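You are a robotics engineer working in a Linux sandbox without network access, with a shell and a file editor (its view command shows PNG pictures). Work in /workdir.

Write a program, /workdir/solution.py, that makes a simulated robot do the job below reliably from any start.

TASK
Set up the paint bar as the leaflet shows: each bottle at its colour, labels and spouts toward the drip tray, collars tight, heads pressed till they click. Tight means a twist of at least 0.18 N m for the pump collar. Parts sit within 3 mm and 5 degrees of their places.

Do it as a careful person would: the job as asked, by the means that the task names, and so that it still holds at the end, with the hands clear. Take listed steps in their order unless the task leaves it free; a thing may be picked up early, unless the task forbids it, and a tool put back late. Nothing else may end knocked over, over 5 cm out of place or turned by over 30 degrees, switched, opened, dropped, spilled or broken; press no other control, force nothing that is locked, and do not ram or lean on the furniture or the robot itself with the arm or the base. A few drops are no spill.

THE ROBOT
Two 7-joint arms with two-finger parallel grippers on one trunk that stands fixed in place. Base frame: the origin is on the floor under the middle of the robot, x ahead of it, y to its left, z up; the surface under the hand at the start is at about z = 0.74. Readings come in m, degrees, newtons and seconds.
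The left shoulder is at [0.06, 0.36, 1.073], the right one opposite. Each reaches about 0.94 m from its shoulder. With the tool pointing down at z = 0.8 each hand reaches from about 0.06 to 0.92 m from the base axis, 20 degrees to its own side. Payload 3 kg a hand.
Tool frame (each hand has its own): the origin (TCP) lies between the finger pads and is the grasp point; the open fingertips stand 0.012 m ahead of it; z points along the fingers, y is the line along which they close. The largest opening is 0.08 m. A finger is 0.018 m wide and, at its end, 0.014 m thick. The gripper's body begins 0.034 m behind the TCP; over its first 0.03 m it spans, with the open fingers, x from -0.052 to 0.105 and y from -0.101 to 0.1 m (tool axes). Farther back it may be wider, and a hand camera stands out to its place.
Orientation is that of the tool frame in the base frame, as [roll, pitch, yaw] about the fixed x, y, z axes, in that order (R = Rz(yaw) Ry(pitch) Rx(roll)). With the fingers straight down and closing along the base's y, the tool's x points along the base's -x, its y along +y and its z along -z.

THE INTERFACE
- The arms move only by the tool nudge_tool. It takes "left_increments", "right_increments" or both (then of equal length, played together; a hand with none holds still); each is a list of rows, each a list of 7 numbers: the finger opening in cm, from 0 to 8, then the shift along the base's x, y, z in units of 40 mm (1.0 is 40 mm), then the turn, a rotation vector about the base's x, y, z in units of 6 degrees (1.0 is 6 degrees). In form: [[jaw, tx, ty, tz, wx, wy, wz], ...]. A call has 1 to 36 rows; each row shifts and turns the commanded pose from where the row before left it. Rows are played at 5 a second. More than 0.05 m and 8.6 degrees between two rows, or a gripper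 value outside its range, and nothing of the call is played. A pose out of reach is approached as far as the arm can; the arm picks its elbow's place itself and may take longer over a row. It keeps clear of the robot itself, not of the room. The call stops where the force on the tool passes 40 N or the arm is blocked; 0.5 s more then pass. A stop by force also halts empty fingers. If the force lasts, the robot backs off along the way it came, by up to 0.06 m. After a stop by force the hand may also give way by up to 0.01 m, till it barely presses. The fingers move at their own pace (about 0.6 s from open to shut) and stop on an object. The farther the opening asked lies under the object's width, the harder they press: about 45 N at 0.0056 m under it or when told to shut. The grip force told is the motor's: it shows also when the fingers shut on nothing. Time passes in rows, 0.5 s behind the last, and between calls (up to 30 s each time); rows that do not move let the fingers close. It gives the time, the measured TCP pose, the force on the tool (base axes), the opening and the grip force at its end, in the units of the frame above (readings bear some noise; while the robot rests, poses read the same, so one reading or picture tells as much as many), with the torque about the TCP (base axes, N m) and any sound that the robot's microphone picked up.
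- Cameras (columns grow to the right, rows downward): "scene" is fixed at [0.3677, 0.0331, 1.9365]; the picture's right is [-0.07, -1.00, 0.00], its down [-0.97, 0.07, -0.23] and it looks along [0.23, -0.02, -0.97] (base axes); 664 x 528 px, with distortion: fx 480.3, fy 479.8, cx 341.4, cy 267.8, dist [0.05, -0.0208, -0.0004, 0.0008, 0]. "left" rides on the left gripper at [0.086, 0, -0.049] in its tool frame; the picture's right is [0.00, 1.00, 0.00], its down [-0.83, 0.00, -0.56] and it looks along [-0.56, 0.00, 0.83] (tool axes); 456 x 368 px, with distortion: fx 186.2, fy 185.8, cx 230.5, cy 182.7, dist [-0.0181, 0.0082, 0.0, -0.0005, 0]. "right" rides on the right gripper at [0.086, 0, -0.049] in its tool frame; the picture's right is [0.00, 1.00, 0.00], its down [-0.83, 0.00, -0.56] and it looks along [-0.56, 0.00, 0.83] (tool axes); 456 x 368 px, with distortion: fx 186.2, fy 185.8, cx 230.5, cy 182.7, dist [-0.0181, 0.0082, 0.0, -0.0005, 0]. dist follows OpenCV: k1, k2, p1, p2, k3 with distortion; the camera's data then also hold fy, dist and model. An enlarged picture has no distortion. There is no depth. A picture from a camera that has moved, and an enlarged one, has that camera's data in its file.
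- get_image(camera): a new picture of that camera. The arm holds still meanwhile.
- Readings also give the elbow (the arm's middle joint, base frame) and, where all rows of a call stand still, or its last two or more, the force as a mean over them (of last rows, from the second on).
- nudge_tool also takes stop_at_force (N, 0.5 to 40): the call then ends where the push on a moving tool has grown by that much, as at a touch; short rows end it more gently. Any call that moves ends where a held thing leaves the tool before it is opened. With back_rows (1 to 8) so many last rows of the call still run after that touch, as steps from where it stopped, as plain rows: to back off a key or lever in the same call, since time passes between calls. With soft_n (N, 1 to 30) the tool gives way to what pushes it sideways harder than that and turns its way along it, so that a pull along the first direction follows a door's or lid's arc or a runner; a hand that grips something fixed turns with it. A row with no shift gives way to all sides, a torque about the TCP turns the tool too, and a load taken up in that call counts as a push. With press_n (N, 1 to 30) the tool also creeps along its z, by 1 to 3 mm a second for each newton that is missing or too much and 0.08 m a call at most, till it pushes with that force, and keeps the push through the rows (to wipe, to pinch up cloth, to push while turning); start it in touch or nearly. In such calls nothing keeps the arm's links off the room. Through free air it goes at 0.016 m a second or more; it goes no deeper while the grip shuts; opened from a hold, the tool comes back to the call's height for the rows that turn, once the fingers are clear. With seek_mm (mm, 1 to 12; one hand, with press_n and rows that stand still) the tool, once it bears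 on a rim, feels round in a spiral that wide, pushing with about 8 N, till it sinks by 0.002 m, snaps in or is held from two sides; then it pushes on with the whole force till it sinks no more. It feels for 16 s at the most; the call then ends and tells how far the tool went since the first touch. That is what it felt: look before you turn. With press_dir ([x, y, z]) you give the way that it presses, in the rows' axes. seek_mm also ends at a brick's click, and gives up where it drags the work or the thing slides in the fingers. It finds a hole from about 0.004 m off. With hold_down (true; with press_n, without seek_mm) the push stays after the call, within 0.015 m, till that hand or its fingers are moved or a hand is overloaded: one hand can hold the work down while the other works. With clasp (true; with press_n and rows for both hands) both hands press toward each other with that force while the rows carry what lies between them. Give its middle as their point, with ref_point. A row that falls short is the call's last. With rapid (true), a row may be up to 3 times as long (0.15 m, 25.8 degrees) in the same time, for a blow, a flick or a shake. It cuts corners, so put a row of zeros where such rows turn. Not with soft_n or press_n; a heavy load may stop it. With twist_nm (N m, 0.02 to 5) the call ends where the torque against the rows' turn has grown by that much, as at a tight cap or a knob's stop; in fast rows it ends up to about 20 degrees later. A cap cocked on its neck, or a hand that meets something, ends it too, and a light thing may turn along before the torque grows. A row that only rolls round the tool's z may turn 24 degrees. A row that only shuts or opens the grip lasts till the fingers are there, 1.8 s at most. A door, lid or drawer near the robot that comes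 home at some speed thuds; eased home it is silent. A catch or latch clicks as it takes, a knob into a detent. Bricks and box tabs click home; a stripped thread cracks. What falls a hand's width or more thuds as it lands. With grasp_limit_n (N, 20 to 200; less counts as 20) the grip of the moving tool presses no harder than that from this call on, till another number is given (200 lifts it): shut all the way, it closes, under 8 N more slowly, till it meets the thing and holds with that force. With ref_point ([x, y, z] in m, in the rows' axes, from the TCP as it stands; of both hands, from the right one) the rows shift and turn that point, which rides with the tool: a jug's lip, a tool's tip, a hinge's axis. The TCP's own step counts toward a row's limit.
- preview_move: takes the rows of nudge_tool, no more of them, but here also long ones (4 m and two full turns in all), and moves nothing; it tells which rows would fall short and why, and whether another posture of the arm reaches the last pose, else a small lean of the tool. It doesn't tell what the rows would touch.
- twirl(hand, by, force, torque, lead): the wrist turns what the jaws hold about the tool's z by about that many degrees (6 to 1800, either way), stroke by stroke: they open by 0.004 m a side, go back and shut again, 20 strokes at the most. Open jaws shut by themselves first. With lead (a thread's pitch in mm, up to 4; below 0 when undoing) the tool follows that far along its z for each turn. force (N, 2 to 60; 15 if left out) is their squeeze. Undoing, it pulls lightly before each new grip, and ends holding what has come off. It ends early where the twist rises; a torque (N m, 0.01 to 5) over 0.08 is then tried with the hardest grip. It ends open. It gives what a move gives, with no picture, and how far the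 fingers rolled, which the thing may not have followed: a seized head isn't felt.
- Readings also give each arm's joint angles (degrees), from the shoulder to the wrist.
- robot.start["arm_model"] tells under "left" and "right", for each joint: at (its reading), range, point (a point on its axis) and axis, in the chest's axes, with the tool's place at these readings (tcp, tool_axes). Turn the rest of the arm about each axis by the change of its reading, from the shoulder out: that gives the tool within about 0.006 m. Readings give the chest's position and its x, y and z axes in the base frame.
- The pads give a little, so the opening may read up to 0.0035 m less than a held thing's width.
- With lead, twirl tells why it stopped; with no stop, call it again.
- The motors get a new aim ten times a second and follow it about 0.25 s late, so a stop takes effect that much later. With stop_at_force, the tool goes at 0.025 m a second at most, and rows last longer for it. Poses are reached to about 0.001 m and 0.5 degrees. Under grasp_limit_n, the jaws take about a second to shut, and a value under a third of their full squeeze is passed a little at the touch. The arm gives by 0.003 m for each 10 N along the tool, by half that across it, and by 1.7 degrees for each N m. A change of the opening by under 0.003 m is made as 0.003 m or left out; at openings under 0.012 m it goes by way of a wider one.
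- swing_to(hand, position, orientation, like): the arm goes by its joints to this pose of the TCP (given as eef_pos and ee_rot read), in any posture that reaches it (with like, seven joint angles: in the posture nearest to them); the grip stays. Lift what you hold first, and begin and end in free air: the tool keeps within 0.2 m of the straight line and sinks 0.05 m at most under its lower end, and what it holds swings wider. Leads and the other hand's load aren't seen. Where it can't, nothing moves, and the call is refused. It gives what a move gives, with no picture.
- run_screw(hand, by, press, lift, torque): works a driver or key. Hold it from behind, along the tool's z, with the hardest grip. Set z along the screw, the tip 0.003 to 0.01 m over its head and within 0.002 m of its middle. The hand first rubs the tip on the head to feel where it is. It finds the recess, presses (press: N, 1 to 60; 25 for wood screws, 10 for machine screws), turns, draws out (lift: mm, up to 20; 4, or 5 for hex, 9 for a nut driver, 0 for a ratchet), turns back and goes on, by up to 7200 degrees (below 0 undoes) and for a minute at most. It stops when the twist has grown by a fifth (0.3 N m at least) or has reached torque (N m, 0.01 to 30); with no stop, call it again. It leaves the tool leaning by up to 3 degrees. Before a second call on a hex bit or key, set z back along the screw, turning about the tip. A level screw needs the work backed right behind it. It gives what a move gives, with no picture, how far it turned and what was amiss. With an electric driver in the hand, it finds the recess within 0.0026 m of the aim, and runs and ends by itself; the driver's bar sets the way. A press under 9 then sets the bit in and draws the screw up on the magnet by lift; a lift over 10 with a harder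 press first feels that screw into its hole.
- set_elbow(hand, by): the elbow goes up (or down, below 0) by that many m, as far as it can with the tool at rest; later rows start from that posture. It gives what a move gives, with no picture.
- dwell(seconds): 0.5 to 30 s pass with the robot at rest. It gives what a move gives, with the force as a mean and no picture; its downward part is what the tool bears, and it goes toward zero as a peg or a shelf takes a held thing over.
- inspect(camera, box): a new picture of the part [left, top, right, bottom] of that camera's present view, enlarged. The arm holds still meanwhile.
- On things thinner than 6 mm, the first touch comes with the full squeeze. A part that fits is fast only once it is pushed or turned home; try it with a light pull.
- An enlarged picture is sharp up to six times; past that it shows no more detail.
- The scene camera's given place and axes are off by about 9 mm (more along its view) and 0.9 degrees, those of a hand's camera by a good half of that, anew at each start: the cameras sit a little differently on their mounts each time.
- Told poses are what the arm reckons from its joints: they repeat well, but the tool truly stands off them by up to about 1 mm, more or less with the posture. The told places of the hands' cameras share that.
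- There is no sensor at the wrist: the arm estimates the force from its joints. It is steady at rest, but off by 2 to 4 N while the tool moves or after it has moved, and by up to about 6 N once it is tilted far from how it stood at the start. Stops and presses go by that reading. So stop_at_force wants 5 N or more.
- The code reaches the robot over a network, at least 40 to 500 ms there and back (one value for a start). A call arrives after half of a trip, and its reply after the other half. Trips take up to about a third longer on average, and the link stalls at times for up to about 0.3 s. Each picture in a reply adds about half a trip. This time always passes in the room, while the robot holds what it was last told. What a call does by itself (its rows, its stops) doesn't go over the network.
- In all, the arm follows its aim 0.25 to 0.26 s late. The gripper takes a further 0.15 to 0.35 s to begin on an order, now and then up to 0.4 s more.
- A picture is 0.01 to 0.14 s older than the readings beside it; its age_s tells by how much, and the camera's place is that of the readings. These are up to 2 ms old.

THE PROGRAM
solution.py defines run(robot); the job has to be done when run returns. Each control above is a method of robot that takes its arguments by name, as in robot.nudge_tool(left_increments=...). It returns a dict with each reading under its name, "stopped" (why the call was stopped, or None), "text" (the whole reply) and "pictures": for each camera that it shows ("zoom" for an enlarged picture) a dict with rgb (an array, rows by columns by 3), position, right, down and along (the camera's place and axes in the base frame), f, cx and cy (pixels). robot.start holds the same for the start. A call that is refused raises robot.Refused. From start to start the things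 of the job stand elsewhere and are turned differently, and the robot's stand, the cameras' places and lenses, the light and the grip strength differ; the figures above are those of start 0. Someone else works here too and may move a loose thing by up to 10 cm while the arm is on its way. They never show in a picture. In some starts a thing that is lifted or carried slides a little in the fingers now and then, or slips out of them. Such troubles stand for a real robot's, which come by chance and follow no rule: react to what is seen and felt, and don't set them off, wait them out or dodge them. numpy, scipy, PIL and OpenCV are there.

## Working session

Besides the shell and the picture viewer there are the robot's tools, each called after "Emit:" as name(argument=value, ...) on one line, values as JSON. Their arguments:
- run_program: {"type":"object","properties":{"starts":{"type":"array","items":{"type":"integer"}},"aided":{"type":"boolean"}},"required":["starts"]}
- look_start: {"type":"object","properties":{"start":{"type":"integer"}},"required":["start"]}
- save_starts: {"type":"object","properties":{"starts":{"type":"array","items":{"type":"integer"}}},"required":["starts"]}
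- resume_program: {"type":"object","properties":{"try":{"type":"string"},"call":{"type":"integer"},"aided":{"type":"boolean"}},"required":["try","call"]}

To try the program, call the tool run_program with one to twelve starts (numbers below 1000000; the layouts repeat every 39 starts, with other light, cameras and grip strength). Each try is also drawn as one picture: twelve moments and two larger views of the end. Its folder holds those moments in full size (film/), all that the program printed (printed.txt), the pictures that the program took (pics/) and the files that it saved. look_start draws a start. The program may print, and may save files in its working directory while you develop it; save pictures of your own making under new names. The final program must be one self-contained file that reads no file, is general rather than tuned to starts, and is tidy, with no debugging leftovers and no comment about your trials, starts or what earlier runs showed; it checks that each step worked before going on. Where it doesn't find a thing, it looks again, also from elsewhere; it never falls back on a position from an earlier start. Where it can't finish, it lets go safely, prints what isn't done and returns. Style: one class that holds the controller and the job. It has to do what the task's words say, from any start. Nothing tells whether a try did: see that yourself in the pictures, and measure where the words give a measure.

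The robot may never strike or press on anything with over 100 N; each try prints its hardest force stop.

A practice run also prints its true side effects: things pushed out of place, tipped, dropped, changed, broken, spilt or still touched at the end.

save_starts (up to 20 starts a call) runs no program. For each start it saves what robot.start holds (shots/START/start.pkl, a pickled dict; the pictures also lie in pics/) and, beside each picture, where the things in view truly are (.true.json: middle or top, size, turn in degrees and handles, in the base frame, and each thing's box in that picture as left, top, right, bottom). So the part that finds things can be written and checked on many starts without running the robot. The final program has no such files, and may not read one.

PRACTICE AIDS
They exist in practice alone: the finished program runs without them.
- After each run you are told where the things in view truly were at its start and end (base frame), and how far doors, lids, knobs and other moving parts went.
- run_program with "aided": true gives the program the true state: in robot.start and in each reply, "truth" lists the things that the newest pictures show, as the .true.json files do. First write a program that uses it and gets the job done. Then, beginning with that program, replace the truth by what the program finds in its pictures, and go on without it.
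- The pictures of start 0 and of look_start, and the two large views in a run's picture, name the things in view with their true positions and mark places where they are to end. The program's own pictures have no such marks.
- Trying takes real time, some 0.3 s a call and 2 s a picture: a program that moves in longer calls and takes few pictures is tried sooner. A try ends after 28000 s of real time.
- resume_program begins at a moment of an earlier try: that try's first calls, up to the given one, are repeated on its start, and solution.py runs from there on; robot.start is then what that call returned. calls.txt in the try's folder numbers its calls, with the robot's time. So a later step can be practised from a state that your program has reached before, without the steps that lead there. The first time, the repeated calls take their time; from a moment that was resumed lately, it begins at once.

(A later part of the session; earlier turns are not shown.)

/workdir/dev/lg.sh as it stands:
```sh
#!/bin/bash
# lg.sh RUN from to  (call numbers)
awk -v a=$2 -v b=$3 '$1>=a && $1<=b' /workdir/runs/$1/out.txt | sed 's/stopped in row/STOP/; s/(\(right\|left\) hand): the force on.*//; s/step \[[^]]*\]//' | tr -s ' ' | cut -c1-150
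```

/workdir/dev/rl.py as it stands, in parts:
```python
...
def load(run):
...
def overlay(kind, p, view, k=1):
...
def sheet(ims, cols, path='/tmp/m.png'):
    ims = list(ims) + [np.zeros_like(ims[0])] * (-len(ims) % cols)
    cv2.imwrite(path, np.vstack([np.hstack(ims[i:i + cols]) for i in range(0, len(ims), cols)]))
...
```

```bash
cd /workdir; dev/lg.sh 027_start9 40 230 | grep -v "joints" | head -150
```

```text
 51 99 fit#2 stand n6 q 0.93/0.90 at [528.2 35.2 740. ] -5.8 err [-0.8 0.2 -0. ] dyaw 0.2 tilt 0.0/0 mount [4.2, 8.84, -0.92, 0.65, 0.2, 0.51]
 51 99 fit#3 stand n8 q 0.85/0.82 at [527.5 34.6 739.8] -6.0 err [-1.5 -0.4 -0.2] dyaw -0.0 tilt 0.0/0
 51 99 fit#4 stand n8 q 0.85/0.82 at [527.5 34.5 739.8] -6.1 err [-1.5 -0.5 -0.2] dyaw -0.1 tilt 0.0/0
 51 99 fit#5 board n8 q 0.78/0.79 at [ 726.3 -214.8 739.9] -90.6 err [ 0.3 0.2 -0.1] dyaw 0.4 tilt 0.0/0
 51 99 fit#6 board n8 q 0.78/0.79 at [ 726.3 -214.7 739.9] -90.6 err [ 0.3 0.3 -0.1] dyaw 0.4 tilt 0.0/0
 51 99 fit#7 leaflet n8 q 0.87/0.72 at [965.4 380. 740. ] -89.9 err [ 1.4 -0. -0. ] dyaw 0.1 tilt 0.0/0
 51 99 fit#8 leaflet n8 q 0.89/0.78 at [965.4 380.5 740. ] -89.9 err [ 1.4 0.5 -0. ] dyaw 0.1 tilt 0.0/0
 51 99 fit#9 tray n8 q 0.77/0.63 at [805.8 363.8 740. ] 82.1 err [-0.2 -5.2 -0. ] dyaw 0.1 tilt 0.0/0
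 51 99 fit#10 tray n8 q 0.76/0.61 at [805.9 364.7 740. ] 82.0 err [-0.1 -4.3 -0. ] dyaw 0.0 tilt 0.0/0
 51 99 fit#11 grate n8 q 0.66/0.58 at [660. 329.3 740. ] 44.3 err [ 1. -6.7 0.5] dyaw -0.7 tilt 0.0/0
 51 99 fit#12 grate n8 q 0.65/0.59 at [660. 329. 740.] 44.2 err [ 1. -7. 0.5] dyaw -0.8 tilt 0.0/0
 51 99 fit#13 bottle n8 q 0.80/0.79 at [524.6 342.5 740. ] -16.5 err [-1.4 0.5 0. ] dyaw -0.5 tilt 0.0/0
 51 99 fit#14 bottle n8 q 0.80/0.79 at [524.6 342.6 740. ] 71.2 err [-1.4 0.6 0. ] dyaw -2.8 tilt 0.0/0
 51 99 fit#15 bottle n8 q 0.81/0.76 at [547.3 486.9 740.1] 20.1 err [-0.7 -0.1 0.1] dyaw -4.9 tilt 0.0/0
 51 99 fit#16 bottle n8 q 0.88/0.84 at [547.1 486.9 740.1] 25.6 err [-0.9 -0.1 0.1] dyaw 0.6 tilt 0.0/0
 51 99 fit#17 bottle n8 q 0.72/0.66 at [708.7 157.9 740. ] 14.1 err [-0.3 -1.1 -0. ] dyaw -10.9 tilt 0.0/0
 51 99 fit#18 bottle n8 q 0.74/0.68 at [708.5 159.4 740. ] 23.0 err [-0.5 0.4 -0. ] dyaw -2.0 tilt 0.0/0
 51 99 install tray3
 56 124 fit#19 stand n2 q 0.89/0.84 at [527.9 35.5 740.2] -5.9 err [-1.1 0.5 0.2] dyaw 0.1 tilt 0.0/0
 56 124 fit#20 stand n2 q 0.88/0.83 at [527.9 35.5 740.2] -5.9 err [-1.1 0.5 0.2] dyaw 0.1 tilt 0.0/0
 60 132 fit#21 tray n2 q 0.55/0.51 at [806.2 365.4 740. ] 83.0 err [ 0.2 -3.6 -0. ] dyaw 1.0 tilt 0.0/0
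 60 132 fit#22 tray n2 q 0.62/0.53 at [806.7 368.8 740.1] 83.0 err [ 0.7 -0.2 0.1] dyaw 1.0 tilt 0.0/0
 60 132 take tray3 plan(left cost 2.8 at [-106.4 0. 20. ] head -90 lean 0 yaw 0)
 62 135 fit#23 tray n1 q 0.52/0.43 at [806.8 368.5 740.1] 83.0 err [ 0.8 -0.5 0.1] dyaw 1.0 tilt 0.0/0
 62 135 fit#24 tray n3 q 0.56/0.48 at [806.5 368.7 740.1] 82.9 err [ 0.5 -0.3 0.1] dyaw 0.9 tilt 0.0/0
 66 141 . left 4 [793.6 263.5 760. ] F [0.3, 0.1, -0.1] T [-0.1, 0.2, 0.0] w 0.018 
 68 145 put tray3 left 0
 70 152 fit#25 tray n1 q 0.69/0.35 at [523.9 -0. 772.6] -5.4 err [-1. -2.7 -2.4] dyaw 0.6 tilt 2.4/1
 70 152 hold moved [-0.3 -0.1 -4.2 -2.3 0.9 0.3]
 71 152 fit#26 stand n1 q 0.78/0.73 at [528.1 35.6 740.3] -5.9 err [-0.9 0.6 0.3] dyaw 0.1 tilt 0.0/0
 71 152 fit#27 stand n3 q 0.88/0.85 at [528. 35.5 740.3] -5.9 err [-1. 0.5 0.3] dyaw 0.1 tilt 0.0/0
 75 158 . left 4 [418. 10.8 775.9] F [0.2, 1.6, 0.1] T [-0.2, 0.29, 0.15] w 0.0024 
 76 160 . left 10 [418.6 10.6 774.9] F [-0.7, -0.2, 0.7] T [0.05, 0.13, 0.16] w 0.0024 STOP 5 
 79 167 check_seat left tray3
 83 174 fit#28 tray n2 q 0.55/0.47 at [524.9 0.1 750.3] -5.9 err [-0.1 -2.9 -2.7] dyaw 0.1 tilt 0.0/7
 83 174 fit#29 tray n2 q 0.60/0.50 at [523.6 1.3 753.2] -6.4 err [-1.1 -1.7 0.2] dyaw -0.4 tilt 1.6/7
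 83 174 fit#30 tray n2 q 0.56/0.34 at [525.6 1.2 753.3] -5.4 err [ 0.3 -1.8 0.3] dyaw 0.6 tilt 1.6/7
 83 174 !! the tray doesn't sit right
 83 174 install tray3
 87 182 fit#31 tray n2 q 0.41/0.39 at [525.1 1.1 750.3] -6.1 err [ 0.1 -1.9 -2.7] dyaw -0.1 tilt 0.0/7
 87 182 fit#32 tray n2 q 0.65/0.52 at [524.2 1.5 753.4] -6.4 err [-0.6 -1.6 0.4] dyaw -0.4 tilt 1.6/7
 87 182 fit#33 tray n2 q 0.65/0.52 at [526.2 1.3 753.4] -5.3 err [ 0.9 -1.7 0.4] dyaw 0.7 tilt 1.6/7
 87 182 take tray3 plan(left cost 1.0 at [ 0. -24.4 20. ] head 180 lean 0 yaw 0)
 89 188 fit#34 tray n1 q 0.49/0.44 at [526.1 1.3 753.4] -4.7 err [ 0.9 -1.7 0.4] dyaw 1.3 tilt 1.6/7
 89 188 fit#35 tray n1 q 0.67/0.41 at [526.2 2.6 753.5] -5.7 err [ 1. -0.4 0.5] dyaw 0.3 tilt 1.6/7
 89 188 fit#36 tray n3 q 0.49/0.43 at [524.4 0.1 750.5] -6.0 err [-0.6 -2.9 -2.5] dyaw -0.0 tilt 0.0/7
 89 188 fit#37 tray n3 q 0.56/0.50 at [523.8 1.3 753.2] -6.6 err [-0.9 -1.7 0.2] dyaw -0.6 tilt 1.6/7
 89 188 fit#38 tray n3 q 0.44/0.41 at [526.2 0.2 753.4] -6.6 err [ 1. -2.8 0.4] dyaw -0.6 tilt 1.6/7
 91 192 . left 5 [522.2 -23.1 773.4] F [0.6, 0.5, 1.1] T [-0.01, 0.18, 0.15] w 0.0183 
 96 199 put tray3 left 0
 98 203 fit#39 tray n1 q 0.72/0.35 at [524.8 0.5 776.8] -5.7 err [-1.3 0.4 1.8] dyaw 0.3 tilt 0.3/2
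 98 203 hold moved [-0. 0.3 0.3 0.5 0. 0.1]
 99 203 fit#40 stand n1 q 0.84/0.74 at [528.5 35.7 740.1] -5.7 err [0.5 0.7 0.1] dyaw 0.3 tilt 0.1/0
 99 203 fit#41 stand n4 q 0.85/0.81 at [528. 35.5 740.1] -5.9 err [0. 0.6 0.1] dyaw 0.1 tilt 0.0/0
103 209 . left 4 [522.2 -25.2 775.1] F [0.4, -0.2, 0.5] T [0.05, 0.3, -0.02] w 0.0021 
104 210 . left 7 [521.7 -25.6 773.2] F [-0.3, 0.7, 1.8] T [-0.07, 0.35, 0.05] w 0.0021 STOP 4 
107 218 check_seat left tray3
111 224 fit#42 tray n2 q 0.85/0.67 at [524.1 -0.7 750.2] -5.8 err [-0.9 0.3 0.2] dyaw 0.2 tilt 0.0/0
111 224 fit#43 tray n2 q 0.59/0.36 at [522.6 0.1 753.2] -6.1 err [-2.2 1.1 3.2] dyaw -0.1 tilt 1.6/0
111 224 fit#44 tray n2 q 0.66/0.58 at [526.9 -0.4 753. ] -5.6 err [1.7 0.6 3. ] dyaw 0.4 tilt 1.6/0
111 224 install grate4
115 232 fit#45 tray n2 q 0.87/0.76 at [523.8 -0.8 750.1] -5.9 err [-1.2 0.2 0.1] dyaw 0.1 tilt 0.0/0
115 232 fit#46 tray n2 q 0.67/0.51 at [523.1 0.4 753.1] -6.6 err [-1.6 1.4 3.1] dyaw -0.6 tilt 1.6/0
115 232 fit#47 tray n2 q 0.64/0.51 at [526.5 -0.1 752.9] -5.4 err [1.3 0.9 2.9] dyaw 0.6 tilt 1.6/0
119 239 fit#48 grate n2 q 0.64/0.60 at [658.6 330.4 740. ] 44.9 err [-0.4 -5.6 0.5] dyaw -0.1 tilt 0.0/0
119 239 fit#49 grate n2 q 0.97/0.92 at [658. 336.7 739.9] 44.9 err [-1. 0.7 0.4] dyaw -0.1 tilt 0.0/0
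119 239 take grate4 plan(left cost 0.1 at [37. 0. 23.] head -90 lean 0 yaw 0)
121 242 fit#50 grate n1 q 0.12/0.08 at [658. 336.9 739.9] 44.6 err [62. 30.9 0.4] dyaw 0.6 tilt 0.0/0
121 242 fit#51 grate n1 q 0.08/0.10 at [658.9 337.8 739.8] 44.6 err [62.9 31.8 0.3] dyaw 0.6 tilt 0.2/0
121 242 !! the grate has moved
123 246 install grate4
127 255 fit#52 tray n2 q 0.92/0.78 at [523.7 -1. 750.2] -5.9 err [-1.3 -0. 0.2] dyaw 0.1 tilt 0.0/0
127 255 fit#53 tray n2 q 0.66/0.65 at [523.2 -0.3 753. ] -6.3 err [-1.6 0.7 3. ] dyaw -0.3 tilt 1.6/0
127 255 fit#54 tray n2 q 0.67/0.58 at [526.4 -0.6 753. ] -5.6 err [1.1 0.4 3. ] dyaw 0.4 tilt 1.6/0
131 262 fit#55 grate n2 q 0.17/0.16 at [657. 334.9 740. ] 44.8 err [61. 28.9 0.5] dyaw 0.8 tilt 0.0/0
131 262 fit#56 grate n2 q 0.36/0.34 at [646.6 351. 740. ] 41.6 err [50.6 45. 0.5] dyaw -2.4 tilt 0.0/0
135 270 fit#57 grate n2 q 0.17/0.15 at [656.2 336.3 740. ] 46.5 err [60.2 30.3 0.5] dyaw 2.5 tilt 0.0/0
135 270 fit#58 grate n2 q 0.55/0.41 at [641.1 351.1 739.9] 44.5 err [45.1 45.1 0.4] dyaw 0.5 tilt 0.0/0
135 270 take grate4 plan(left cost 0.1 at [37. 0. 23.] head -90 lean 0 yaw 0)
137 273 fit#59 grate n1 q 0.56/0.43 at [640.6 351.2 739.9] 44.3 err [44.6 45.2 0.4] dyaw 0.3 tilt 0.0/0
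137 273 fit#60 grate n3 q 0.55/0.42 at [640.9 351. 739.8] 44.4 err [44.9 45. 0.3] dyaw 0.4 tilt 0.0/0
141 279 . left 5 [667.3 377.8 763.6] F [0.5, -0.4, 1.3] T [0.01, 0.17, 0.16] w 0.036 
143 282 !! the fingers missed the grate
145 285 install grate4
149 294 fit#61 tray n2 q 0.91/0.79 at [523.6 -0.7 750. ] -6.0 err [-1.4 0.3 -0. ] dyaw 0.0 tilt 0.0/0
149 294 fit#62 tray n2 q 0.69/0.64 at [523.2 -0.4 753. ] -6.0 err [-1.5 0.5 3. ] dyaw 0.0 tilt 1.6/0
149 294 fit#63 tray n2 q 0.67/0.56 at [526.4 -0.7 752.9] -5.9 err [1.2 0.3 2.9] dyaw 0.1 tilt 1.6/0
153 301 fit#64 grate n2 q 0.56/0.43 at [641. 350.9 740. ] 44.4 err [45. 44.9 0.5] dyaw 0.4 tilt 0.0/0
153 301 fit#65 grate n2 q 0.61/0.41 at [627.9 338.1 740. ] 44.4 err [31.9 32.1 0.5] dyaw 0.4 tilt 0.0/0
153 301 take grate4 plan(left cost 0.1 at [37. 0. 23.] head -90 lean 0 yaw 0)
155 304 fit#66 grate n1 q 0.65/0.51 at [627.8 338.4 740. ] 44.4 err [31.8 32.4 0.5] dyaw 0.4 tilt 0.0/0
155 304 fit#67 grate n3 q 0.62/0.44 at [627.8 338.2 739.9] 44.4 err [31.8 32.2 0.4] dyaw 0.4 tilt 0.0/0
158 309 . left 5 [653.9 363.6 762.5] F [-1.1, -0.2, 0.6] T [-0.12, 0.0, -0.06] w 0.0363 
162 314 !! the fingers missed the grate
164 318 install grate4
168 326 fit#68 tray n2 q 0.92/0.80 at [523.9 -0.9 750.1] -6.0 err [-1.1 0.1 0.1] dyaw 0.0 tilt 0.0/0
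168 326 fit#69 tray n2 q 0.71/0.66 at [523.3 -0.4 753. ] -6.0 err [-1.4 0.6 3. ] dyaw -0.0 tilt 1.6/0
168 326 fit#70 tray n2 q 0.65/0.52 at [526.6 -0.6 752.9] -5.7 err [1.3 0.4 2.9] dyaw 0.3 tilt 1.6/0
173 334 fit#71 grate n2 q 0.63/0.47 at [627.9 338.3 740. ] 44.4 err [31.9 32.3 0.5] dyaw 0.4 tilt 0.0/0
173 334 fit#72 grate n2 q 0.70/0.51 at [614.8 325.5 740. ] 44.4 err [18.8 19.5 0.5] dyaw 0.4 tilt 0.0/0
173 334 take grate4 plan(left cost 0.2 at [37. 0. 23.] head -90 lean 0 yaw 0)
175 337 fit#73 grate n1 q 0.72/0.55 at [614.6 325.9 739.9] 44.3 err [18.6 19.9 0.4] dyaw 0.3 tilt 0.1/0
175 337 fit#74 grate n3 q 0.71/0.53 at [614.8 325.5 739.7] 44.3 err [18.8 19.5 0.2] dyaw 0.3 tilt 0.0/0
179 343 . left 6 [641.3 351.6 777. ] F [0.0, 0.7, 1.3] T [-0.25, 0.08, -0.05] w 0.0363 STOP 4 
179 343 !! the fingers met something on their way to the grate
181 347 install grate4
185 355 fit#75 tray n2 q 0.92/0.80 at [523.7 -0.9 750.1] -6.0 err [-1.3 0.1 0.1] dyaw 0.0 tilt 0.0/0
185 355 fit#76 tray n2 q 0.67/0.66 at [523.3 -0.4 753. ] -6.1 err [-1.5 0.6 3. ] dyaw -0.1 tilt 1.6/0
185 355 fit#77 tray n2 q 0.64/0.56 at [526.6 -0.5 753. ] -5.6 err [1.4 0.5 3. ] dyaw 0.4 tilt 1.6/0
190 363 fit#78 grate n2 q 0.71/0.52 at [614.8 325.3 740. ] 44.2 err [18.8 19.3 0.5] dyaw 0.2 tilt 0.0/0
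190 363 fit#79 grate n2 q 0.76/0.57 at [608.2 318.9 740. ] 44.2 err [12.2 12.9 0.5] dyaw 0.2 tilt 0.0/0
190 363 take grate4 plan(left cost 0.2 at [37. 0. 23.] head -90 lean 0 yaw 0)
192 366 fit#80 grate n1 q 0.77/0.60 at [607.9 319.2 739.9] 44.3 err [11.9 13.2 0.4] dyaw 0.3 tilt 0.1/0
192 366 fit#81 grate n3 q 0.76/0.58 at [608.1 318.9 739.8] 44.2 err [12.1 12.9 0.3] dyaw 0.2 tilt 0.0/0
196 372 . left 5 [635.6 344.2 776.9] F [-0.3, -0.1, 1.3] T [0.02, 0.29, 0.07] w 0.0363 STOP 4 
196 372 !! the fingers met something on their way to the grate
198 376 install grate4
202 384 fit#82 tray n2 q 0.93/0.81 at [523.8 -0.9 750.1] -5.9 err [-1.2 0.1 0.1] dyaw 0.1 tilt 0.0/0
202 384 fit#83 tray n2 q 0.69/0.66 at [523.4 -0.4 753. ] -6.1 err [-1.4 0.6 3. ] dyaw -0.1 tilt 1.6/0
202 384 fit#84 tray n2 q 0.65/0.55 at [526.6 -0.5 752.9] -5.6 err [1.4 0.5 2.9] dyaw 0.4 tilt 1.6/0
207 392 fit#85 grate n2 q 0.73/0.52 at [607.9 318.8 740. ] 44.3 err [11.9 12.8 0.5] dyaw 0.3 tilt 0.0/0
207 392 fit#86 grate n2 q 0.91/0.82 at [594.8 306. 739.9] 44.3 err [-1.1 -0. 0.4] dyaw 0.3 tilt 0.0/0
207 392 take grate4 plan(left cost 1.0 at [37. 0. 23.] head -90 lean 0 yaw 0)
209 395 fit#87 grate n1 q 0.98/0.88 at [594.6 306.2 739.8] 44.2 err [-1.4 0.2 0.3] dyaw 0.2 tilt 0.1/0
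209 395 fit#88 grate n3 q 0.93/0.86 at [594.8 306. 739.8] 44.3 err [-1.2 0. 0.3] dyaw 0.3 tilt 0.0/0
213 401 . left 6 [622. 331.8 762.3] F [0.5, 0.0, 0.1] T [-0.01, 0.02, 0.04] w 0.036 
218 408 put grate4 left 0
220 415 fit#89 grate n1 q 0.94/0.79 at [524.2 -0.7 786.6] -5.8 err [-0.7 1.2 0.1] dyaw 0.2 tilt 0.2/0
220 415 hold moved [-0.2 0.1 0. -0. -0.2 -0.1]
221 415 fit#90 stand n1 q 0.86/0.77 at [527.7 35.6 740. ] -5.9 err [-0.3 0.6 0. ] dyaw 0.1 tilt 0.1/0
221 415 fit#91 stand n5 q 0.85/0.79 at [527.9 35.6 740. ] -5.9 err [-0.1 0.6 0. ] dyaw 0.1 tilt 0.0/0
222 415 fit#92 tray n1 q 0.57/0.34 at [524. -0.5 750. ] -6.0 err [-1. 0.5 0. ] dyaw 0.0 tilt 0.1/0
222 415 fit#93 tray n3 q 0.89/0.82 at [523.9 -0.9 750.1] -5.9 err [-1.1 0.1 0.1] dyaw 0.1 tilt 0.0/0
222 415 fit#94 tray n3 q 0.66/0.64 at [523.4 -0.3 753. ] -6.1 err [-1.4 0.6 3. ] dyaw -0.1 tilt 1.6/0
222 415 fit#95 tray n3 q 0.61/0.52 at [526.5 -0.5 752.8] -5.6 err [1.3 0.5 2.8] dyaw 0.4 tilt 1.6/0
226 422 . left 6 [561. -4.8 778.1] F [1.1, 0.7, -0.9] T [-0.2, 0.14, 0.0] w 0.0036 
227 424 . left 6 [561.3 -4.7 776.6] F [0.2, -0.5, 0.4] T [0.02, 0.08, -0.1] w 0.0036 STOP 6 
229 427 check_seat left grate4
```

```bash
cd /workdir; cat > /tmp/a.py <<'E'
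exec(open('/workdir/dev/rl.py').read())
F,shot,shots=load('027_start9')
ims=[]
for n in (22,25,39,42):
    f=F[n]
    for v in f['V']()[:2]: ims.append(overlay('tray',f['result'],v,1.5))
sheet(ims,2)
E
python3 /tmp/a.py; for r in 0 7 9 12 14 19 42 46 52 56 57 85; do echo "== $r"; grep -A3 "put tray3" runs/027_start$r/out.txt | grep -v "stand\|put tray" | tr -s ' ' | cut -c1-170;  grep  "take tray3" runs/027_start$r/out.txt | tr -s ' '; done
```

```text
== 0
124 226 fit#33 tray n1 q 0.77/0.44 at [696. -92.6 771.3] 73.0 step [-0. 0. -0. -0. -0. 0.] err [ 2.6 -1.1 -4.9] dyaw -1.0 tilt 10.7/1
124 226 hold moved [ 3.2 -0.9 -6.6 -2.7 -10.5 -0.3]
111 204 take tray3 plan(left cost 2.8 at [106.4 0. 20. ] head -90 lean 0 yaw 0)
== 7
 75 168 fit#25 tray n1 q 0.89/0.35 at [532.8 -5.7 777.2] -165.6 step [ 0. -0. 0. 0. 0. 0.] err [-0.1 0.4 1.2] dyaw 0.4 tilt 0.9/0
 75 168 hold moved [-0.4 -0.3 1.3 0. 0.8 0.6]
 62 140 take tray3 plan(left cost 1.7 at [ 0. 24.4 20. ] head 180 lean 0 yaw 180)
== 9
 70 152 fit#25 tray n1 q 0.69/0.35 at [523.9 -0. 772.6] -5.4 step [ 0. 0. 0. -0. 0. -0.] err [-1. -2.7 -2.4] dyaw 0.6 tilt 2.4/1
 70 152 hold moved [-0.3 -0.1 -4.2 -2.3 0.9 0.3]
--
 98 203 fit#39 tray n1 q 0.72/0.35 at [524.8 0.5 776.8] -5.7 step [ 0. 0. 0. 0. 0. -0.] err [-1.3 0.4 1.8] dyaw 0.3 tilt 0.3/2
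 98 203 hold moved [-0. 0.3 0.3 0.5 0. 0.1]
 60 132 take tray3 plan(left cost 2.8 at [-106.4 0. 20. ] head -90 lean 0 yaw 0)
 87 182 take tray3 plan(left cost 1.0 at [ 0. -24.4 20. ] head 180 lean 0 yaw 0)
== 12
 72 162 fit#25 tray n1 q 0.89/0.35 at [590.2 103.1 775.4] 3.1 step [ 0. -0. 0. 0. -0. -0.] err [ 1. -0.8 -0.6] dyaw 0.1 tilt 1.0/1
 72 162 hold moved [ 0.4 -1.3 -1.8 -0.5 -0.8 0.3]
 59 136 take tray3 plan(left cost 2.8 at [106.4 0. 20. ] head -90 lean 0 yaw 180)
== 14
 72 169 fit#25 tray n1 q 0.79/0.35 at [526.3 14.8 774.6] 114.0 step [ 0. 0. -0. 0. 0. -0.] err [0. 0.5 0.6] dyaw 0.0 tilt 3.1/1
 72 169 hold moved [ 0.5 0.6 -2.2 2. -2.1 -0.2]
 62 146 take tray3 plan(left cost 2.8 at [106.4 0. 20. ] head -90 lean 0 yaw 180)
== 19
 72 155 fit#25 tray n1 q 0.90/0.35 at [547.3 157.1 776.2] 98.1 step [ 0. 0. -0. -0. 0. -0.] err [-4.6 29.2 0.2] dyaw 0.1 tilt 0.6/0
 72 155 hold moved [ 0. -0.1 -0.4 -0.4 0.5 0. ]
--
144 330 fit#113 tray n1 q 0.99/0.35 at [547.2 157.7 774.8] 97.9 step [ 0. 0. -0. -0. 0. -0.] err [-0.8 0.8 -0.2] dyaw -0.1 tilt 0.4/0
144 330 hold moved [ 0.2 -0.1 -0.1 -0.1 0.2 -0.3]
 59 129 take tray3 plan(left cost 2.0 at [ 0. 24.4 20. ] head 180 lean 0 yaw 180)
131 292 take tray3 plan(left cost 1.0 at [ 0. 24.4 20. ] head 180 lean 0 yaw 180)
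== 42
123 247 fit#33 tray n1 q 0.95/0.35 at [635.8 85.1 774.1] -81.1 step [-0. -0. 0. -0. 0. -0.] err [-0.2 0.3 0.1] dyaw -0.1 tilt 1.1/1
123 247 hold moved [-0.8 -0.5 -1.8 -1.1 0.5 0.1]
110 223 take tray3 plan(left cost 3.2 at [106.4 0. 20. ] head -90 lean 0 yaw 180)
== 46
 73 160 . left 29 [539.3 -28.8 881.5] F [-0.2, 0.0, 0.8] T [0.0, -0.03, 0.09] w 0.0 stopped in row 23 (left hand): the held thing left the tool; the commanded pose is now
 73 160 !! the tray has slipped out of the fingers
 75 163 install tray3
 61 134 take tray3 plan(left cost 1.7 at [ 0. 24.4 20. ] head 180 lean 0 yaw 180)
== 52
123 251 . left 31 [713.6 324.1 913.9] F [-1.2, -1.9, -0.3] T [0.38, -0.09, 0.21] w 0.0 stopped in row 7 (left hand): the held thing left the tool; the commanded pose is n
123 251 !! the tray has slipped out of the fingers
125 255 install tray3
--
177 380 fit#106 tray n1 q 0.96/0.35 at [430.3 120.7 776. ] -55.8 step [-0. -0. -0. 0. 0. -0.] err [-0.7 -0.3 -0. ] dyaw 0.2 tilt 0.6/0
177 380 hold moved [-0.3 -0.2 -0.3 -0.3 0.4 -0. ]
116 235 take tray3 plan(left cost 1.4 at [ 0. 24.4 20. ] head 180 lean 0 yaw 180)
165 347 take tray3 plan(left cost 1.4 at [ 0. -24.4 20. ] head -0 lean 0 yaw 0)
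== 56
122 259 fit#33 tray n1 q 0.70/0.35 at [555.8 111.9 775.2] 77.0 step [ 0. -0. 0. 0. -0. -0.] err [ 1.4 -0.1 0.2] dyaw -0.0 tilt 2.7/1
122 259 hold moved [ 1.6 -0. -1.9 0.4 -2.6 0.2]
--
179 376 fit#57 tray n1 q 0.79/0.35 at [804.2 382.3 775.4] 96.4 step [ 0. 0. -0. -0. -0. -0.] err [ 2.2 0.3 -0.6] dyaw 0.4 tilt 0.1/3
179 376 hold moved [-0. -0. 0. -0. -0.1 -0. ]
183 382 . left 7 [790.9 488.2 762.6] F [-1.9, -0.3, -0.7] T [0.06, -0.08, 0.13] w 0.0024 
--
207 430 fit#64 tray n1 q 0.71/0.35 at [554.8 112.1 774.7] 77.6 step [ 0. -0. 0. 0. -0. -0.] err [0.5 0. 0.7] dyaw -0.4 tilt 2.0/1
207 430 hold moved [ 1.7 0. -1.8 0.6 -2.2 0.3]
112 238 take tray3 plan(left cost 2.6 at [106.4 0. 20. ] head -90 lean 0 yaw 0)
194 405 take tray3 plan(left cost 2.5 at [106.4 0. 20. ] head -90 lean 0 yaw 0)
== 57
147 265 fit#39 tray n1 q 0.91/0.35 at [419.6 9.7 774.3] 36.2 step [ 0. -0. -0. -0. -0. 0.] err [-0.4 -1.1 -0.7] dyaw -0.8 tilt 1.2/1
147 265 hold moved [ 0.2 -0.8 -1.7 -1.1 0.3 -0.1]
136 244 take tray3 plan(left cost 2.5 at [-106.4 0. 20. ] head -90 lean 0 yaw 180)
== 85
 70 150 fit#25 tray n1 q 0.88/0.35 at [534.1 -4.5 776.3] -166.2 step [ 0. -0. 0. 0. 0. 0.] err [-0.9 -1.4 -0.7] dyaw -0.2 tilt 0.7/0
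 70 150 hold moved [-0. -0.6 -0.3 -0.5 -0.1 0.4]
 60 127 take tray3 plan(left cost 1.7 at [ 0. 24.4 20. ] head 180 lean 0 yaw 180)
```

View /tmp/m.png

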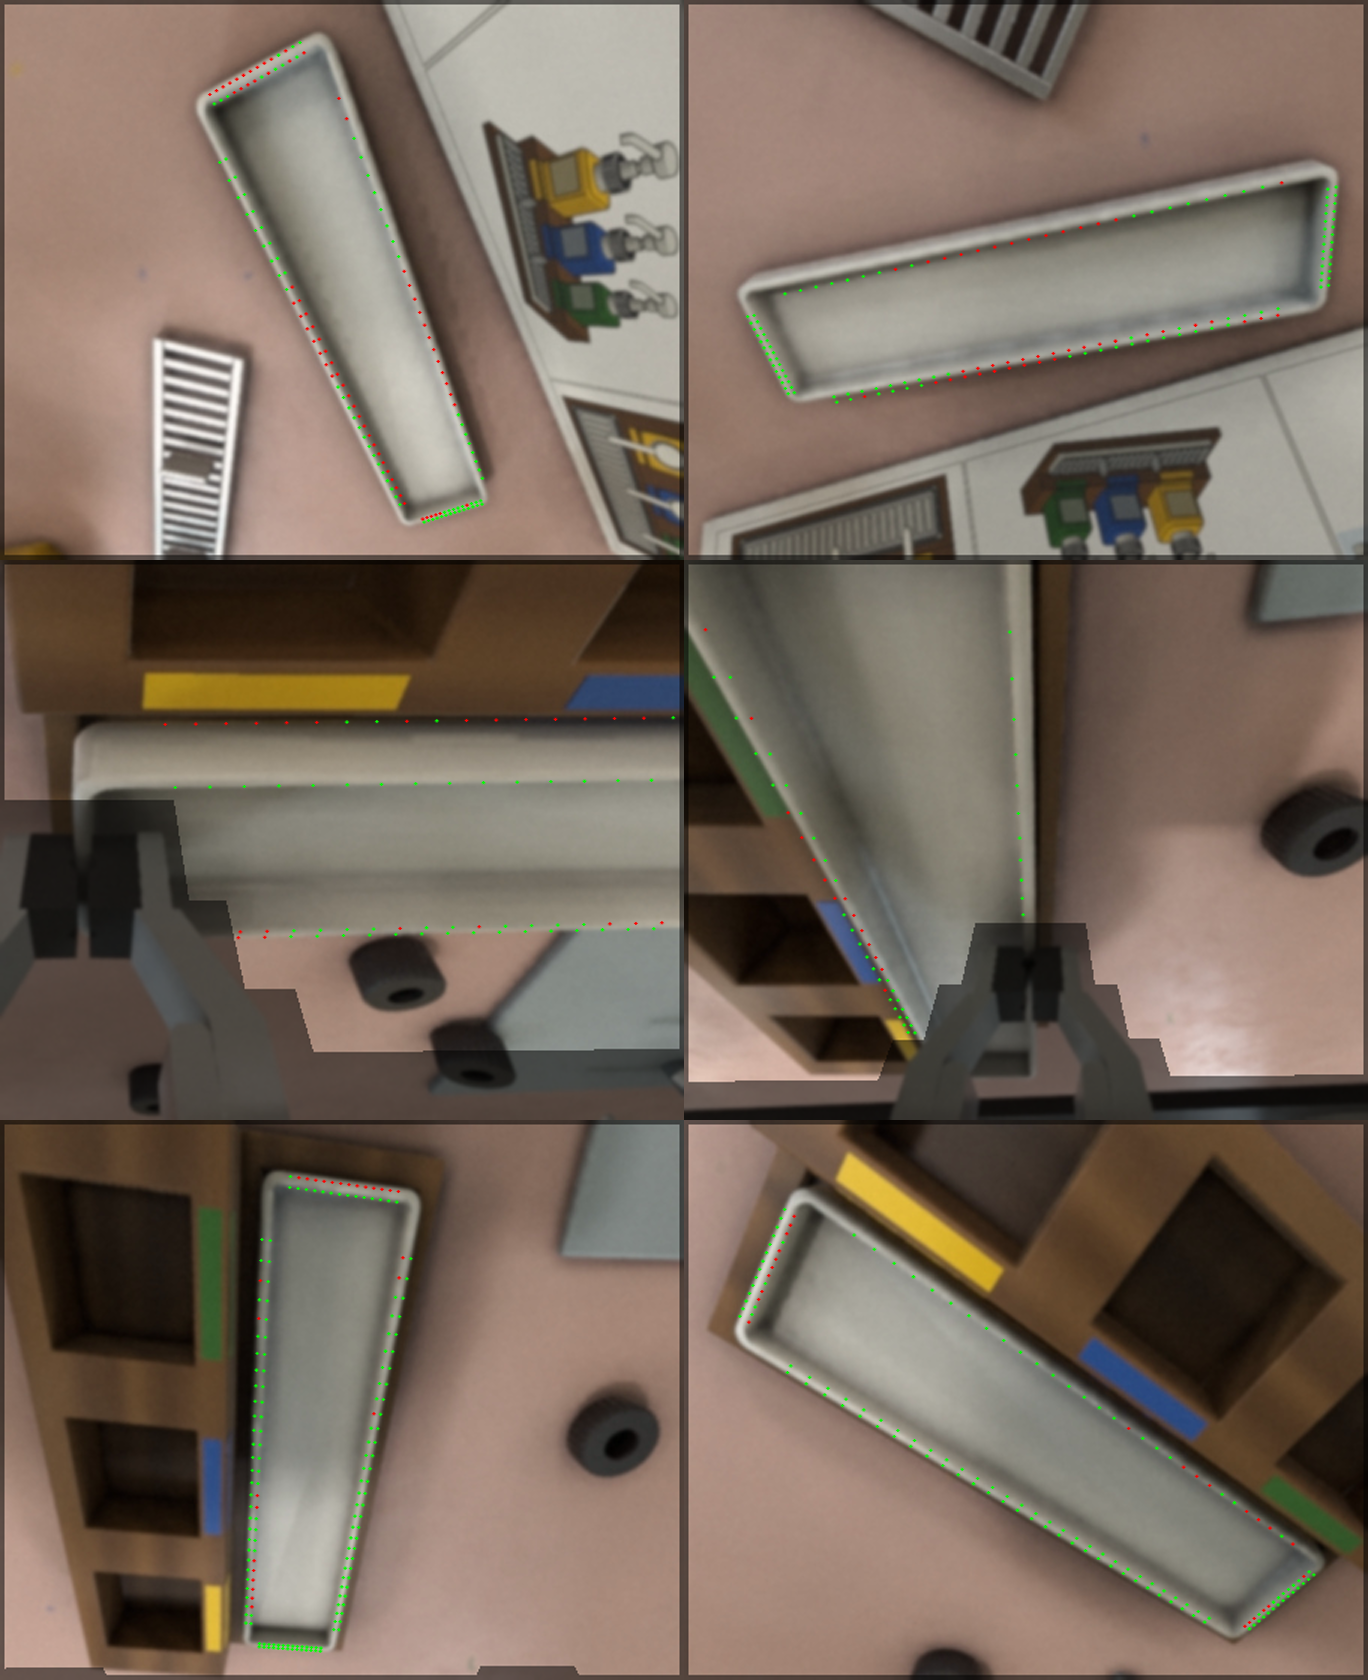

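```bash
cd /workdir; cat dev/holds.py; cat dev/holdtest.py; cat dev/fallen.py; cat dev/fallentest.py; ls /tmp/*.pkl dev/*.pkl 2>/dev/null
```

```text
# collects every recorded check_hold (prior pose, view, truth) into /tmp/holds.pkl
exec(open('/workdir/dev/rl.py').read()); import glob,re
H=[]
for d in sorted(sum((glob.glob(f'/workdir/runs/{r}_start*') for r in sys.argv[1:]),[])):
    run=d.split('/')[-1]; F,shot,shots=load(run); L=open(d+'/out.txt').read().split('\n')
    for i,l in enumerate(L):
        m=re.search(r'hold moved \[(.*)\]',l)
        if not m: continue
        n=int(re.search(r'fit#(\d+)',L[i-1]).group(1)); f=F[n]; mv=np.array([float(v) for v in m.group(1).split()])
        c,cam,bl=f['views'][0]
        H.append(dict(run=run,n=n,kind=f['kind'],prior=nudged(f['prior'],-mv),old=f['prior'],truth=f['truth'],shot=shots[c],cam=cam,bl=bl))
pickle.dump(H,open('/tmp/holds.pkl','wb')); print(len(H))
exec(open('/workdir/dev/rl.py').read()); import time
H=pickle.load(open('/tmp/holds.pkl','rb'))
def view(h):
    d=h['shot']; s=SimpleNamespace(**{**d,'image':cv2.imdecode(d['jpg'],1).astype(np.float32),'free':cv2.imdecode(d['free'],0).astype(np.float32)/255})
    return [(s,h['cam'],[(p,SOLIDS[n] if isinstance(n,str) else n) for p,n in h['bl']])]
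def terr(h,pose):
    c=carry(pose,OFF[h['kind']]); t=min(h['truth'],key=lambda t:np.linalg.norm(np.array(t['centre'])*1000-c))
    sym=dict(tray=180,grate=180,bottle=90).get(h['kind'],360)
    y=0 if h['kind'] in('barrel','collar') else (yaw_of(pose)-t['yaw']+sym/2)%sym-sym/2
    return np.r_[c-np.array(t['centre'])*1000,y,tilt_of(pose)-t['tilt']]
# collects recorded searches for loose parts (FREE fits in groups) into /tmp/fallen.pkl
exec(open('/workdir/dev/rl.py').read()); import glob
G=[]
for d in sorted(sum((glob.glob(f'/workdir/runs/{r}_start*') for r in sys.argv[1:]),[])):
    run=d.split('/')[-1]; F,shot,shots=load(run)
    for key,g in itertools.groupby(F.values(),key=lambda f:(f['kind'],tuple(v[0] for v in f['views']),tuple(f['args'][0][0]) if f['args'][0] else 0)):
        g=list(g)
        if key[2]!=FREE or len(g)<2 or len(key[1]) not in(2,3) or key[0] not in RESTS or any(not isinstance(n,str) for v in g[0]['views'] for _,n in v[2]): continue
        f=g[0]; mid=np.median([carry(x['prior'],middle_of(f['kind'])) for x in g],axis=0); tr=[t for c in key[1][-1:] for t in shots[c]['truth'] if f['kind'] in t['name']]
        if not tr: continue
        t=min(tr,key=lambda t:np.linalg.norm(np.array(t['centre'])[:2]*1000-mid[:2]))
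        G.append(dict(run=run,n=f['n'],kind=f['kind'],mid=mid,t=t,truth=tr,views=[(shots[c],cam,bl) for c,cam,bl in f['views']]))
pickle.dump(G,open('/tmp/fallen.pkl','wb'))
import collections; print(collections.Counter((g['kind'],np.linalg.norm(np.array(g['t']['centre'])[:2]*1000-g['mid'][:2])<45) for g in G))
exec(open('/workdir/dev/rl.py').read()); import time, multiprocessing as mp
G=pickle.load(open('/tmp/fallen.pkl','rb'))
def V(g):
    return [(SimpleNamespace(**{**d,'image':cv2.imdecode(d['jpg'],1).astype(np.float32),'free':cv2.imdecode(d['free'],0).astype(np.float32)/255}),cam,[(p,SOLIDS[n]) for p,n in bl]) for d,cam,bl in g['views']]
def one(i):
    g=G[i]; cv2.setNumThreads(1); kind=g['kind']; views=V(g); job=PaintBar.__new__(PaintBar)
    job.things=[]; job.stand=job.board=job.leaflet=None
    for p,n in g['views'][0][2]:
        t=job.add(n,pose=p)
        if n in('stand','board'): setattr(job,n,t)
        if n=='tray' and p[2,3]>748: t.lost=True
    job.stand=job.stand or SimpleNamespace(pose=shift(5000))
    th=job.add(kind,pose=shift(*(g['mid']-middle_of(kind)))); th.fell=True; job.views=lambda t,s:views; t0=time.time()
    ok=job.fit(th,[v[0] for v in views],18+extent_of(kind)/8,needed=RECOGNISED)
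    e=carry(th.pose,OFF[kind])-np.array(g['t']['centre'])*1000
    return i,ok,e,tilt_of(th.pose),time.time()-t0,th.pose
if __name__=='__main__':
    kinds=sys.argv[1].split(','); idx=[i for i,g in enumerate(G) if g['kind'] in kinds and (g['kind']!='collar' or g['t']['tilt']>20 or i%4==0)]
    with mp.Pool(2) as P: R=P.map(one,idx,1)
    n=0
    for i,ok,e,tilt,dt,_ in R:
        g=G[i]; near=np.linalg.norm(np.array(g['t']['centre'])[:2]*1000-g['mid'][:2])<32
        good=(ok and np.abs(e).max()<3.5 and abs(tilt-g['t']['tilt'])<6) or (not ok and not near); n+=good
        if not good: print(i,g['run'],g['n'],g['kind'],'views',len(g['views']),'near' if near else 'far','found' if ok else 'NOT',e,'tilt %.0f/%d'%(tilt,g['t']['tilt']),'z',g['t']['foot_top_z'][0])
    print(n,'of',len(R),'max time %.0f'%max(r[4] for r in R))
/tmp/fallen.pkl
/tmp/holdR.pkl
/tmp/holds.pkl
dev/stand.pkl
```

```bash
cd /workdir; dev/lg.sh 027_start9 895 1010 | grep -v "joints" | head -120
```

```text
897 1712 put head16 right 0
899 1717 fit#251 head n1 q 0.77/0.42 at [605.4 62.3 924.4] -5.8 err [-0.2 0.4 -0.7] dyaw 0.2 tilt 0.4/0
899 1717 hold moved [ 0.3 0.2 -0. 0.1 -0.2 0.2]
900 1717 fit#252 stand n1 q 0.79/0.69 at [529. 34.7 740. ] -5.8 err [-0.1 -0.4 0. ] dyaw 0.2 tilt 0.1/0
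900 1717 fit#253 stand n12 q 0.76/0.70 at [528.6 35. 739.9] -5.8 err [-0.4 0. -0.1] dyaw 0.2 tilt 0.0/0
901 1717 fit#254 barrel n1 q 0.92/0.36 at [606. 61.6 863.5] -66.0 err [0.1 0.6 0. ] tilt 0.1/0
901 1717 fit#255 barrel n3 q 0.91/0.80 at [605.9 61.6 863.5] -66.0 err [-0. 0.6 0. ] tilt 0.1/0
904 1722 slip_on right [605.8 61.4 927.6]/-96 20
908 1728 . right 8 [606.4 61.4 923.9] F [0.1, -1.8, 5.6] T [0.09, 0.18, 0.08] w 0.0258 
908 1728 press right 8
909 1729 . right 2 [606.2 61.4 923.1] F [0.0, -1.8, 8.9] T [0.01, 0.25, 0.07] w 0.0258 
909 1729 -> True
909 1729 press right 20
910 1730 . right 2 [606.5 61.4 922.3] F [-0.2, -2.0, 10.1] T [0.0, 0.24, 0.09] w 0.0258 
911 1732 . right 2 [606.8 61.5 920.5] F [-0.3, -1.7, 9.0] T [0.04, 0.32, 0.14] w 0.0258 
912 1733 . right 2 [607. 61.7 920.2] F [-0.8, -2.2, 11.8] T [0.05, 0.33, 0.12] w 0.0258 
913 1734 . right 2 [606.6 61.6 919.7] F [-0.8, -3.5, 14.4] T [0.12, 0.29, 0.14] w 0.0258 
914 1735 . right 2 [606.8 61.6 919.2] F [-0.3, -2.2, 17.8] T [0.02, 0.4, 0.18] w 0.0258 
915 1736 . right 2 [607. 62.2 918.3] F [-2.0, -3.4, 18.0] T [0.13, 0.27, 0.1] w 0.0258 
916 1737 . right 2 [607. 62.4 917.8] F [-1.5, -4.2, 20.6] T [0.13, 0.24, 0.12] w 0.0258 
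916 1737 -> True
916 1737 -> True
918 1742 press_home right head16
922 1748 . right 13 [608.2 63.1 935.2] F [0.7, -1.4, 3.9] T [-0.02, 0.05, 0.07] w 0.0 STOP 8 
922 1748 press right 36
923 1749 . right 2 [608.3 63.3 935.1] F [0.1, -1.5, 6.8] T [-0.07, 0.11, 0.06] w 0.0 
924 1750 . right 2 [608.2 63.1 935. ] F [0.3, -0.8, 10.7] T [-0.03, 0.11, 0.07] w 0.0 
925 1751 . right 2 [608.3 63.2 935. ] F [-0.1, -1.2, 14.1] T [-0.07, 0.14, 0.06] w 0.0 
926 1752 . right 2 [608.5 63.3 934.9] F [-0.6, -1.9, 17.1] T [-0.09, 0.16, 0.05] w 0.0 
927 1753 . right 2 [608.4 63.5 934.8] F [-0.7, -2.7, 19.9] T [-0.16, 0.16, 0.08] w 0.0 
928 1754 . right 2 [608.7 63.6 934.6] F [-1.8, -2.7, 21.2] T [-0.16, 0.18, 0.07] w 0.0 
929 1756 . right 2 [608.3 63.7 931.6] F [-0.7, -3.7, 20.6] T [-0.13, 0.07, 0.07] w 0.0 ['heard: snap']
929 1756 -> True
930 1758 check_seat right head16
934 1763 fit#256 head n2 q 0.90/0.78 at [607.1 62.2 891.7] -5.6 err [-0.4 0.3 -0.3] dyaw 0.4 tilt 0.3/0
934 1763 fit#257 head n2 q 0.90/0.78 at [607.1 62.2 891.7] -5.6 err [-0.4 0.3 -0.3] dyaw 0.4 tilt 0.3/0
934 1763 !! the head doesn't sit right
934 1763 install head16
939 1777 fit#258 head n2 q 0.82/0.62 at [606.8 61.6 892.4] -6.0 err [-0.8 -0.1 0.7] dyaw -0.0 tilt 0.8/0
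939 1777 fit#259 head n2 q 0.82/0.62 at [606.8 61.6 892.4] -6.0 err [-0.8 -0.1 0.7] dyaw -0.0 tilt 0.8/0
939 1777 check_seat left head16
943 1785 fit#260 head n2 q 0.60/0.54 at [606.8 61.9 890. ] -6.0 err [-0.8 0.2 -1.7] dyaw -0.0 tilt 0.6/0
943 1785 fit#261 head n2 q 0.83/0.61 at [606.9 61.8 891.3] -6.1 err [-0.8 0.3 -0.2] dyaw -0.1 tilt 1.3/0
943 1785 install head14
949 1798 fit#262 head n2 q 0.92/0.81 at [458.7 77. 890.6] -5.4 err [ 0.3 0.3 -0.1] dyaw -0.4 tilt 0.7/0
949 1798 fit#263 head n2 q 0.92/0.81 at [458.7 77. 890.6] -5.4 err [ 0.3 0.3 -0.1] dyaw -0.4 tilt 0.7/0
949 1798 install head15
954 1812 fit#264 head n2 q 0.64/0.56 at [533.1 70.1 891.4] -5.9 err [ 0.5 0.3 -0.5] dyaw 0.1 tilt 0.3/0
954 1812 fit#265 head n2 q 0.64/0.56 at [533.1 70.1 891.4] -5.9 err [ 0.5 0.3 -0.5] dyaw 0.1 tilt 0.3/0
954 1812 install head16
962 1827 fit#266 head n2 q 0.92/0.80 at [607.1 61.9 891.7] -5.5 err [-0.3 0.3 0.1] dyaw 0.5 tilt 0.9/0
962 1827 fit#267 head n2 q 0.92/0.80 at [607.1 61.9 891.7] -5.5 err [-0.3 0.3 0.1] dyaw 0.5 tilt 0.9/0
962 1827 check_seat right head16
967 1837 fit#268 head n2 q 0.87/0.69 at [606.8 61.9 891.7] -5.7 err [-0.7 0.4 0.3] dyaw 0.3 tilt 1.4/0
967 1837 fit#269 head n2 q 0.66/0.58 at [606. 63.2 890.5] -5.7 err [-1.5 1.4 -1.3] dyaw 0.3 tilt 0.4/0
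967 1837 !! the head doesn't sit right
967 1837 install head16
972 1851 fit#270 head n2 q 0.85/0.66 at [607.1 61.6 891.6] -6.0 err [-0.6 0. 0.1] dyaw -0.0 tilt 1.2/0
972 1851 fit#271 head n2 q 0.85/0.66 at [607.1 61.6 891.6] -6.0 err [-0.6 0. 0.1] dyaw -0.0 tilt 1.2/0
972 1851 check_seat left head16
976 1859 fit#272 head n2 q 0.56/0.48 at [607.2 61.6 889.9] -6.3 err [-0.7 0. -1.7] dyaw -0.3 tilt 1.2/0
976 1859 fit#273 head n2 q 0.71/0.61 at [607.3 61.5 891.8] -6.3 err [-0.5 0. 0.4] dyaw -0.3 tilt 1.5/0
976 1859 !! the head doesn't sit right
976 1859 install head16
979 1866 . swing_to []
983 1874 fit#274 head n2 q 0.94/0.81 at [607.2 62. 891.6] -5.5 err [-0.3 0.3 -0.1] dyaw 0.5 tilt 1.0/0
983 1874 fit#275 head n2 q 0.93/0.80 at [607.2 62. 891.6] -5.5 err [-0.3 0.3 -0.1] dyaw 0.5 tilt 1.0/0
983 1874 check_seat right head16
987 1882 fit#276 head n2 q 0.62/0.53 at [606.7 62.9 890.2] -5.9 err [-1. 1. -1.8] dyaw 0.1 tilt 0.7/0
987 1882 fit#277 head n2 q 0.95/0.85 at [607.3 62.1 891.4] -5.6 err [-0.2 0.4 -0.3] dyaw 0.4 tilt 0.8/0
988 1887 end; real 1997 cpu 55
```

```bash
cd /workdir; cat > /tmp/a.py <<'E'
import pickle,glob,numpy as np
for d in sorted(glob.glob('/workdir/runs/02[57]_start*')):
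    A,S=pickle.load(open(d+'/all.pkl','rb'))
    last={}
    T=[]
    for a in A[-60:]:
        for t in a.get('truth') or []:
            T=[o for o in T if not (o['name']==t['name'] and np.linalg.norm(np.subtract(o['centre'],t['centre']))<.02)]+[t]
    print(d[-11:],*[f"{k} "+' '.join(f"{t['centre'][2]*1000:.1f}" for t in sorted(T,key=lambda t:t['centre'][:2]) if k in t['name']) for k in('bottle','barrel','collar','head')],sep=' | ')
print(T[0])
E
python3 /tmp/a.py
```

```text
/025_start1 | bottle 808.0 808.0 808.0 | barrel 841.0 841.0 841.0 | collar 860.0 860.0 860.0 | head 905.0 905.0 905.0 774.0 810.0
025_start17 | bottle 808.0 808.0 808.0 | barrel 841.0 841.0 841.0 | collar 860.0 860.0 860.0 | head 905.0 906.0 905.0 774.0 811.0
025_start41 | bottle 808.0 808.0 808.0 | barrel 841.0 841.0 841.0 | collar 860.0 860.0 860.0 | head 905.0 906.0 905.0 774.0 810.0
025_start42 | bottle 808.0 808.0 808.0 | barrel 841.0 841.0 841.0 | collar 860.0 860.0 860.0 | head 1115.0 1101.0 1101.0 1102.0 1101.0 785.0 905.0 905.0 905.0
025_start43 | bottle 808.0 808.0 808.0 | barrel 841.0 841.0 841.0 | collar 860.0 860.0 860.0 | head 905.0 905.0 905.0 774.0 810.0
025_start45 | bottle 808.0 808.0 808.0 | barrel 841.0 841.0 841.0 | collar 860.0 860.0 860.0 | head 905.0 906.0 906.0 810.0 774.0
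025_start46 | bottle 808.0 808.0 808.0 | barrel 841.0 841.0 841.0 | collar 860.0 860.0 860.0 | head 905.0 905.0 905.0 774.0 809.0
025_start47 | bottle 808.0 808.0 808.0 | barrel 841.0 841.0 841.0 | collar 860.0 860.0 860.0 | head 905.0 905.0 905.0 774.0 809.0
025_start50 | bottle 808.0 808.0 808.0 | barrel 841.0 841.0 841.0 | collar 860.0 860.0 860.0 | head 905.0 905.0 904.0 774.0 809.0
025_start52 | bottle 808.0 808.0 808.0 | barrel 841.0 841.0 841.0 | collar 860.0 860.0 860.0 | head 905.0 906.0 904.0 774.0 801.0
025_start54 | bottle 808.0 808.0 808.0 | barrel 841.0 841.0 841.0 | collar 860.0 860.0 860.0 | head 905.0 905.0 905.0 774.0 810.0
/025_start7 | bottle 808.0 808.0 808.0 | barrel 841.0 841.0 841.0 | collar 860.0 860.0 860.0 | head 905.0 1111.0 906.0 1118.0 905.0
/027_start0 | bottle 808.0 808.0 808.0 | barrel 841.0 841.0 841.0 | collar 860.0 860.0 860.0 | head 905.0 905.0 905.0 774.0 810.0
027_start12 | bottle 808.0 808.0 808.0 | barrel 841.0 841.0 841.0 | collar 860.0 860.0 860.0 | head 905.0 906.0 905.0 774.0 810.0
027_start14 | bottle 808.0 808.0 808.0 | barrel 841.0 841.0 841.0 | collar 860.0 860.0 860.0 | head 905.0 905.0 905.0 774.0 810.0
027_start19 | bottle 808.0 808.0 808.0 | barrel 841.0 841.0 841.0 | collar 860.0 860.0 860.0 | head 906.0 906.0 905.0 774.0 809.0
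027_start42 | bottle 808.0 808.0 808.0 | barrel 841.0 841.0 841.0 | collar 860.0 860.0 860.0 | head 906.0 905.0 905.0 809.0 774.0
027_start46 | bottle 808.0 808.0 808.0 | barrel 841.0 841.0 841.0 | collar 860.0 860.0 860.0 | head 906.0 906.0 905.0 774.0 809.0
027_start52 | bottle 808.0 808.0 808.0 | barrel 841.0 841.0 841.0 | collar 860.0 860.0 860.0 | head 905.0 904.0 905.0 774.0 809.0
027_start56 | bottle 808.0 808.0 808.0 | barrel 841.0 841.0 841.0 | collar 860.0 860.0 860.0 | head 905.0 906.0 905.0 774.0 810.0
027_start57 | bottle 808.0 808.0 808.0 | barrel 841.0 841.0 841.0 | collar 860.0 860.0 860.0 | head 905.0 905.0 905.0 774.0 810.0
/027_start7 | bottle 808.0 808.0 808.0 | barrel 841.0 841.0 841.0 | collar 860.0 860.0 860.0 | head 905.0 905.0 905.0 774.0 810.0
027_start85 | bottle 808.0 808.0 808.0 | barrel 841.0 841.0 841.0 | collar 860.0 860.0 860.0 | head 905.0 905.0 905.0 810.0 774.0
/027_start9 | bottle 808.0 808.0 808.0 | barrel 841.0 841.0 841.0 | collar 860.0 860.0 860.0 | head 905.0 906.0 906.0
{'name': 'drying board', 'centre': [0.726, -0.215, 0.788], 'size': [0.23, 0.235, 0.096], 'yaw': -91.0, 'tilt': 0, 'foot_top_z': [0.74, 0.836]}
```

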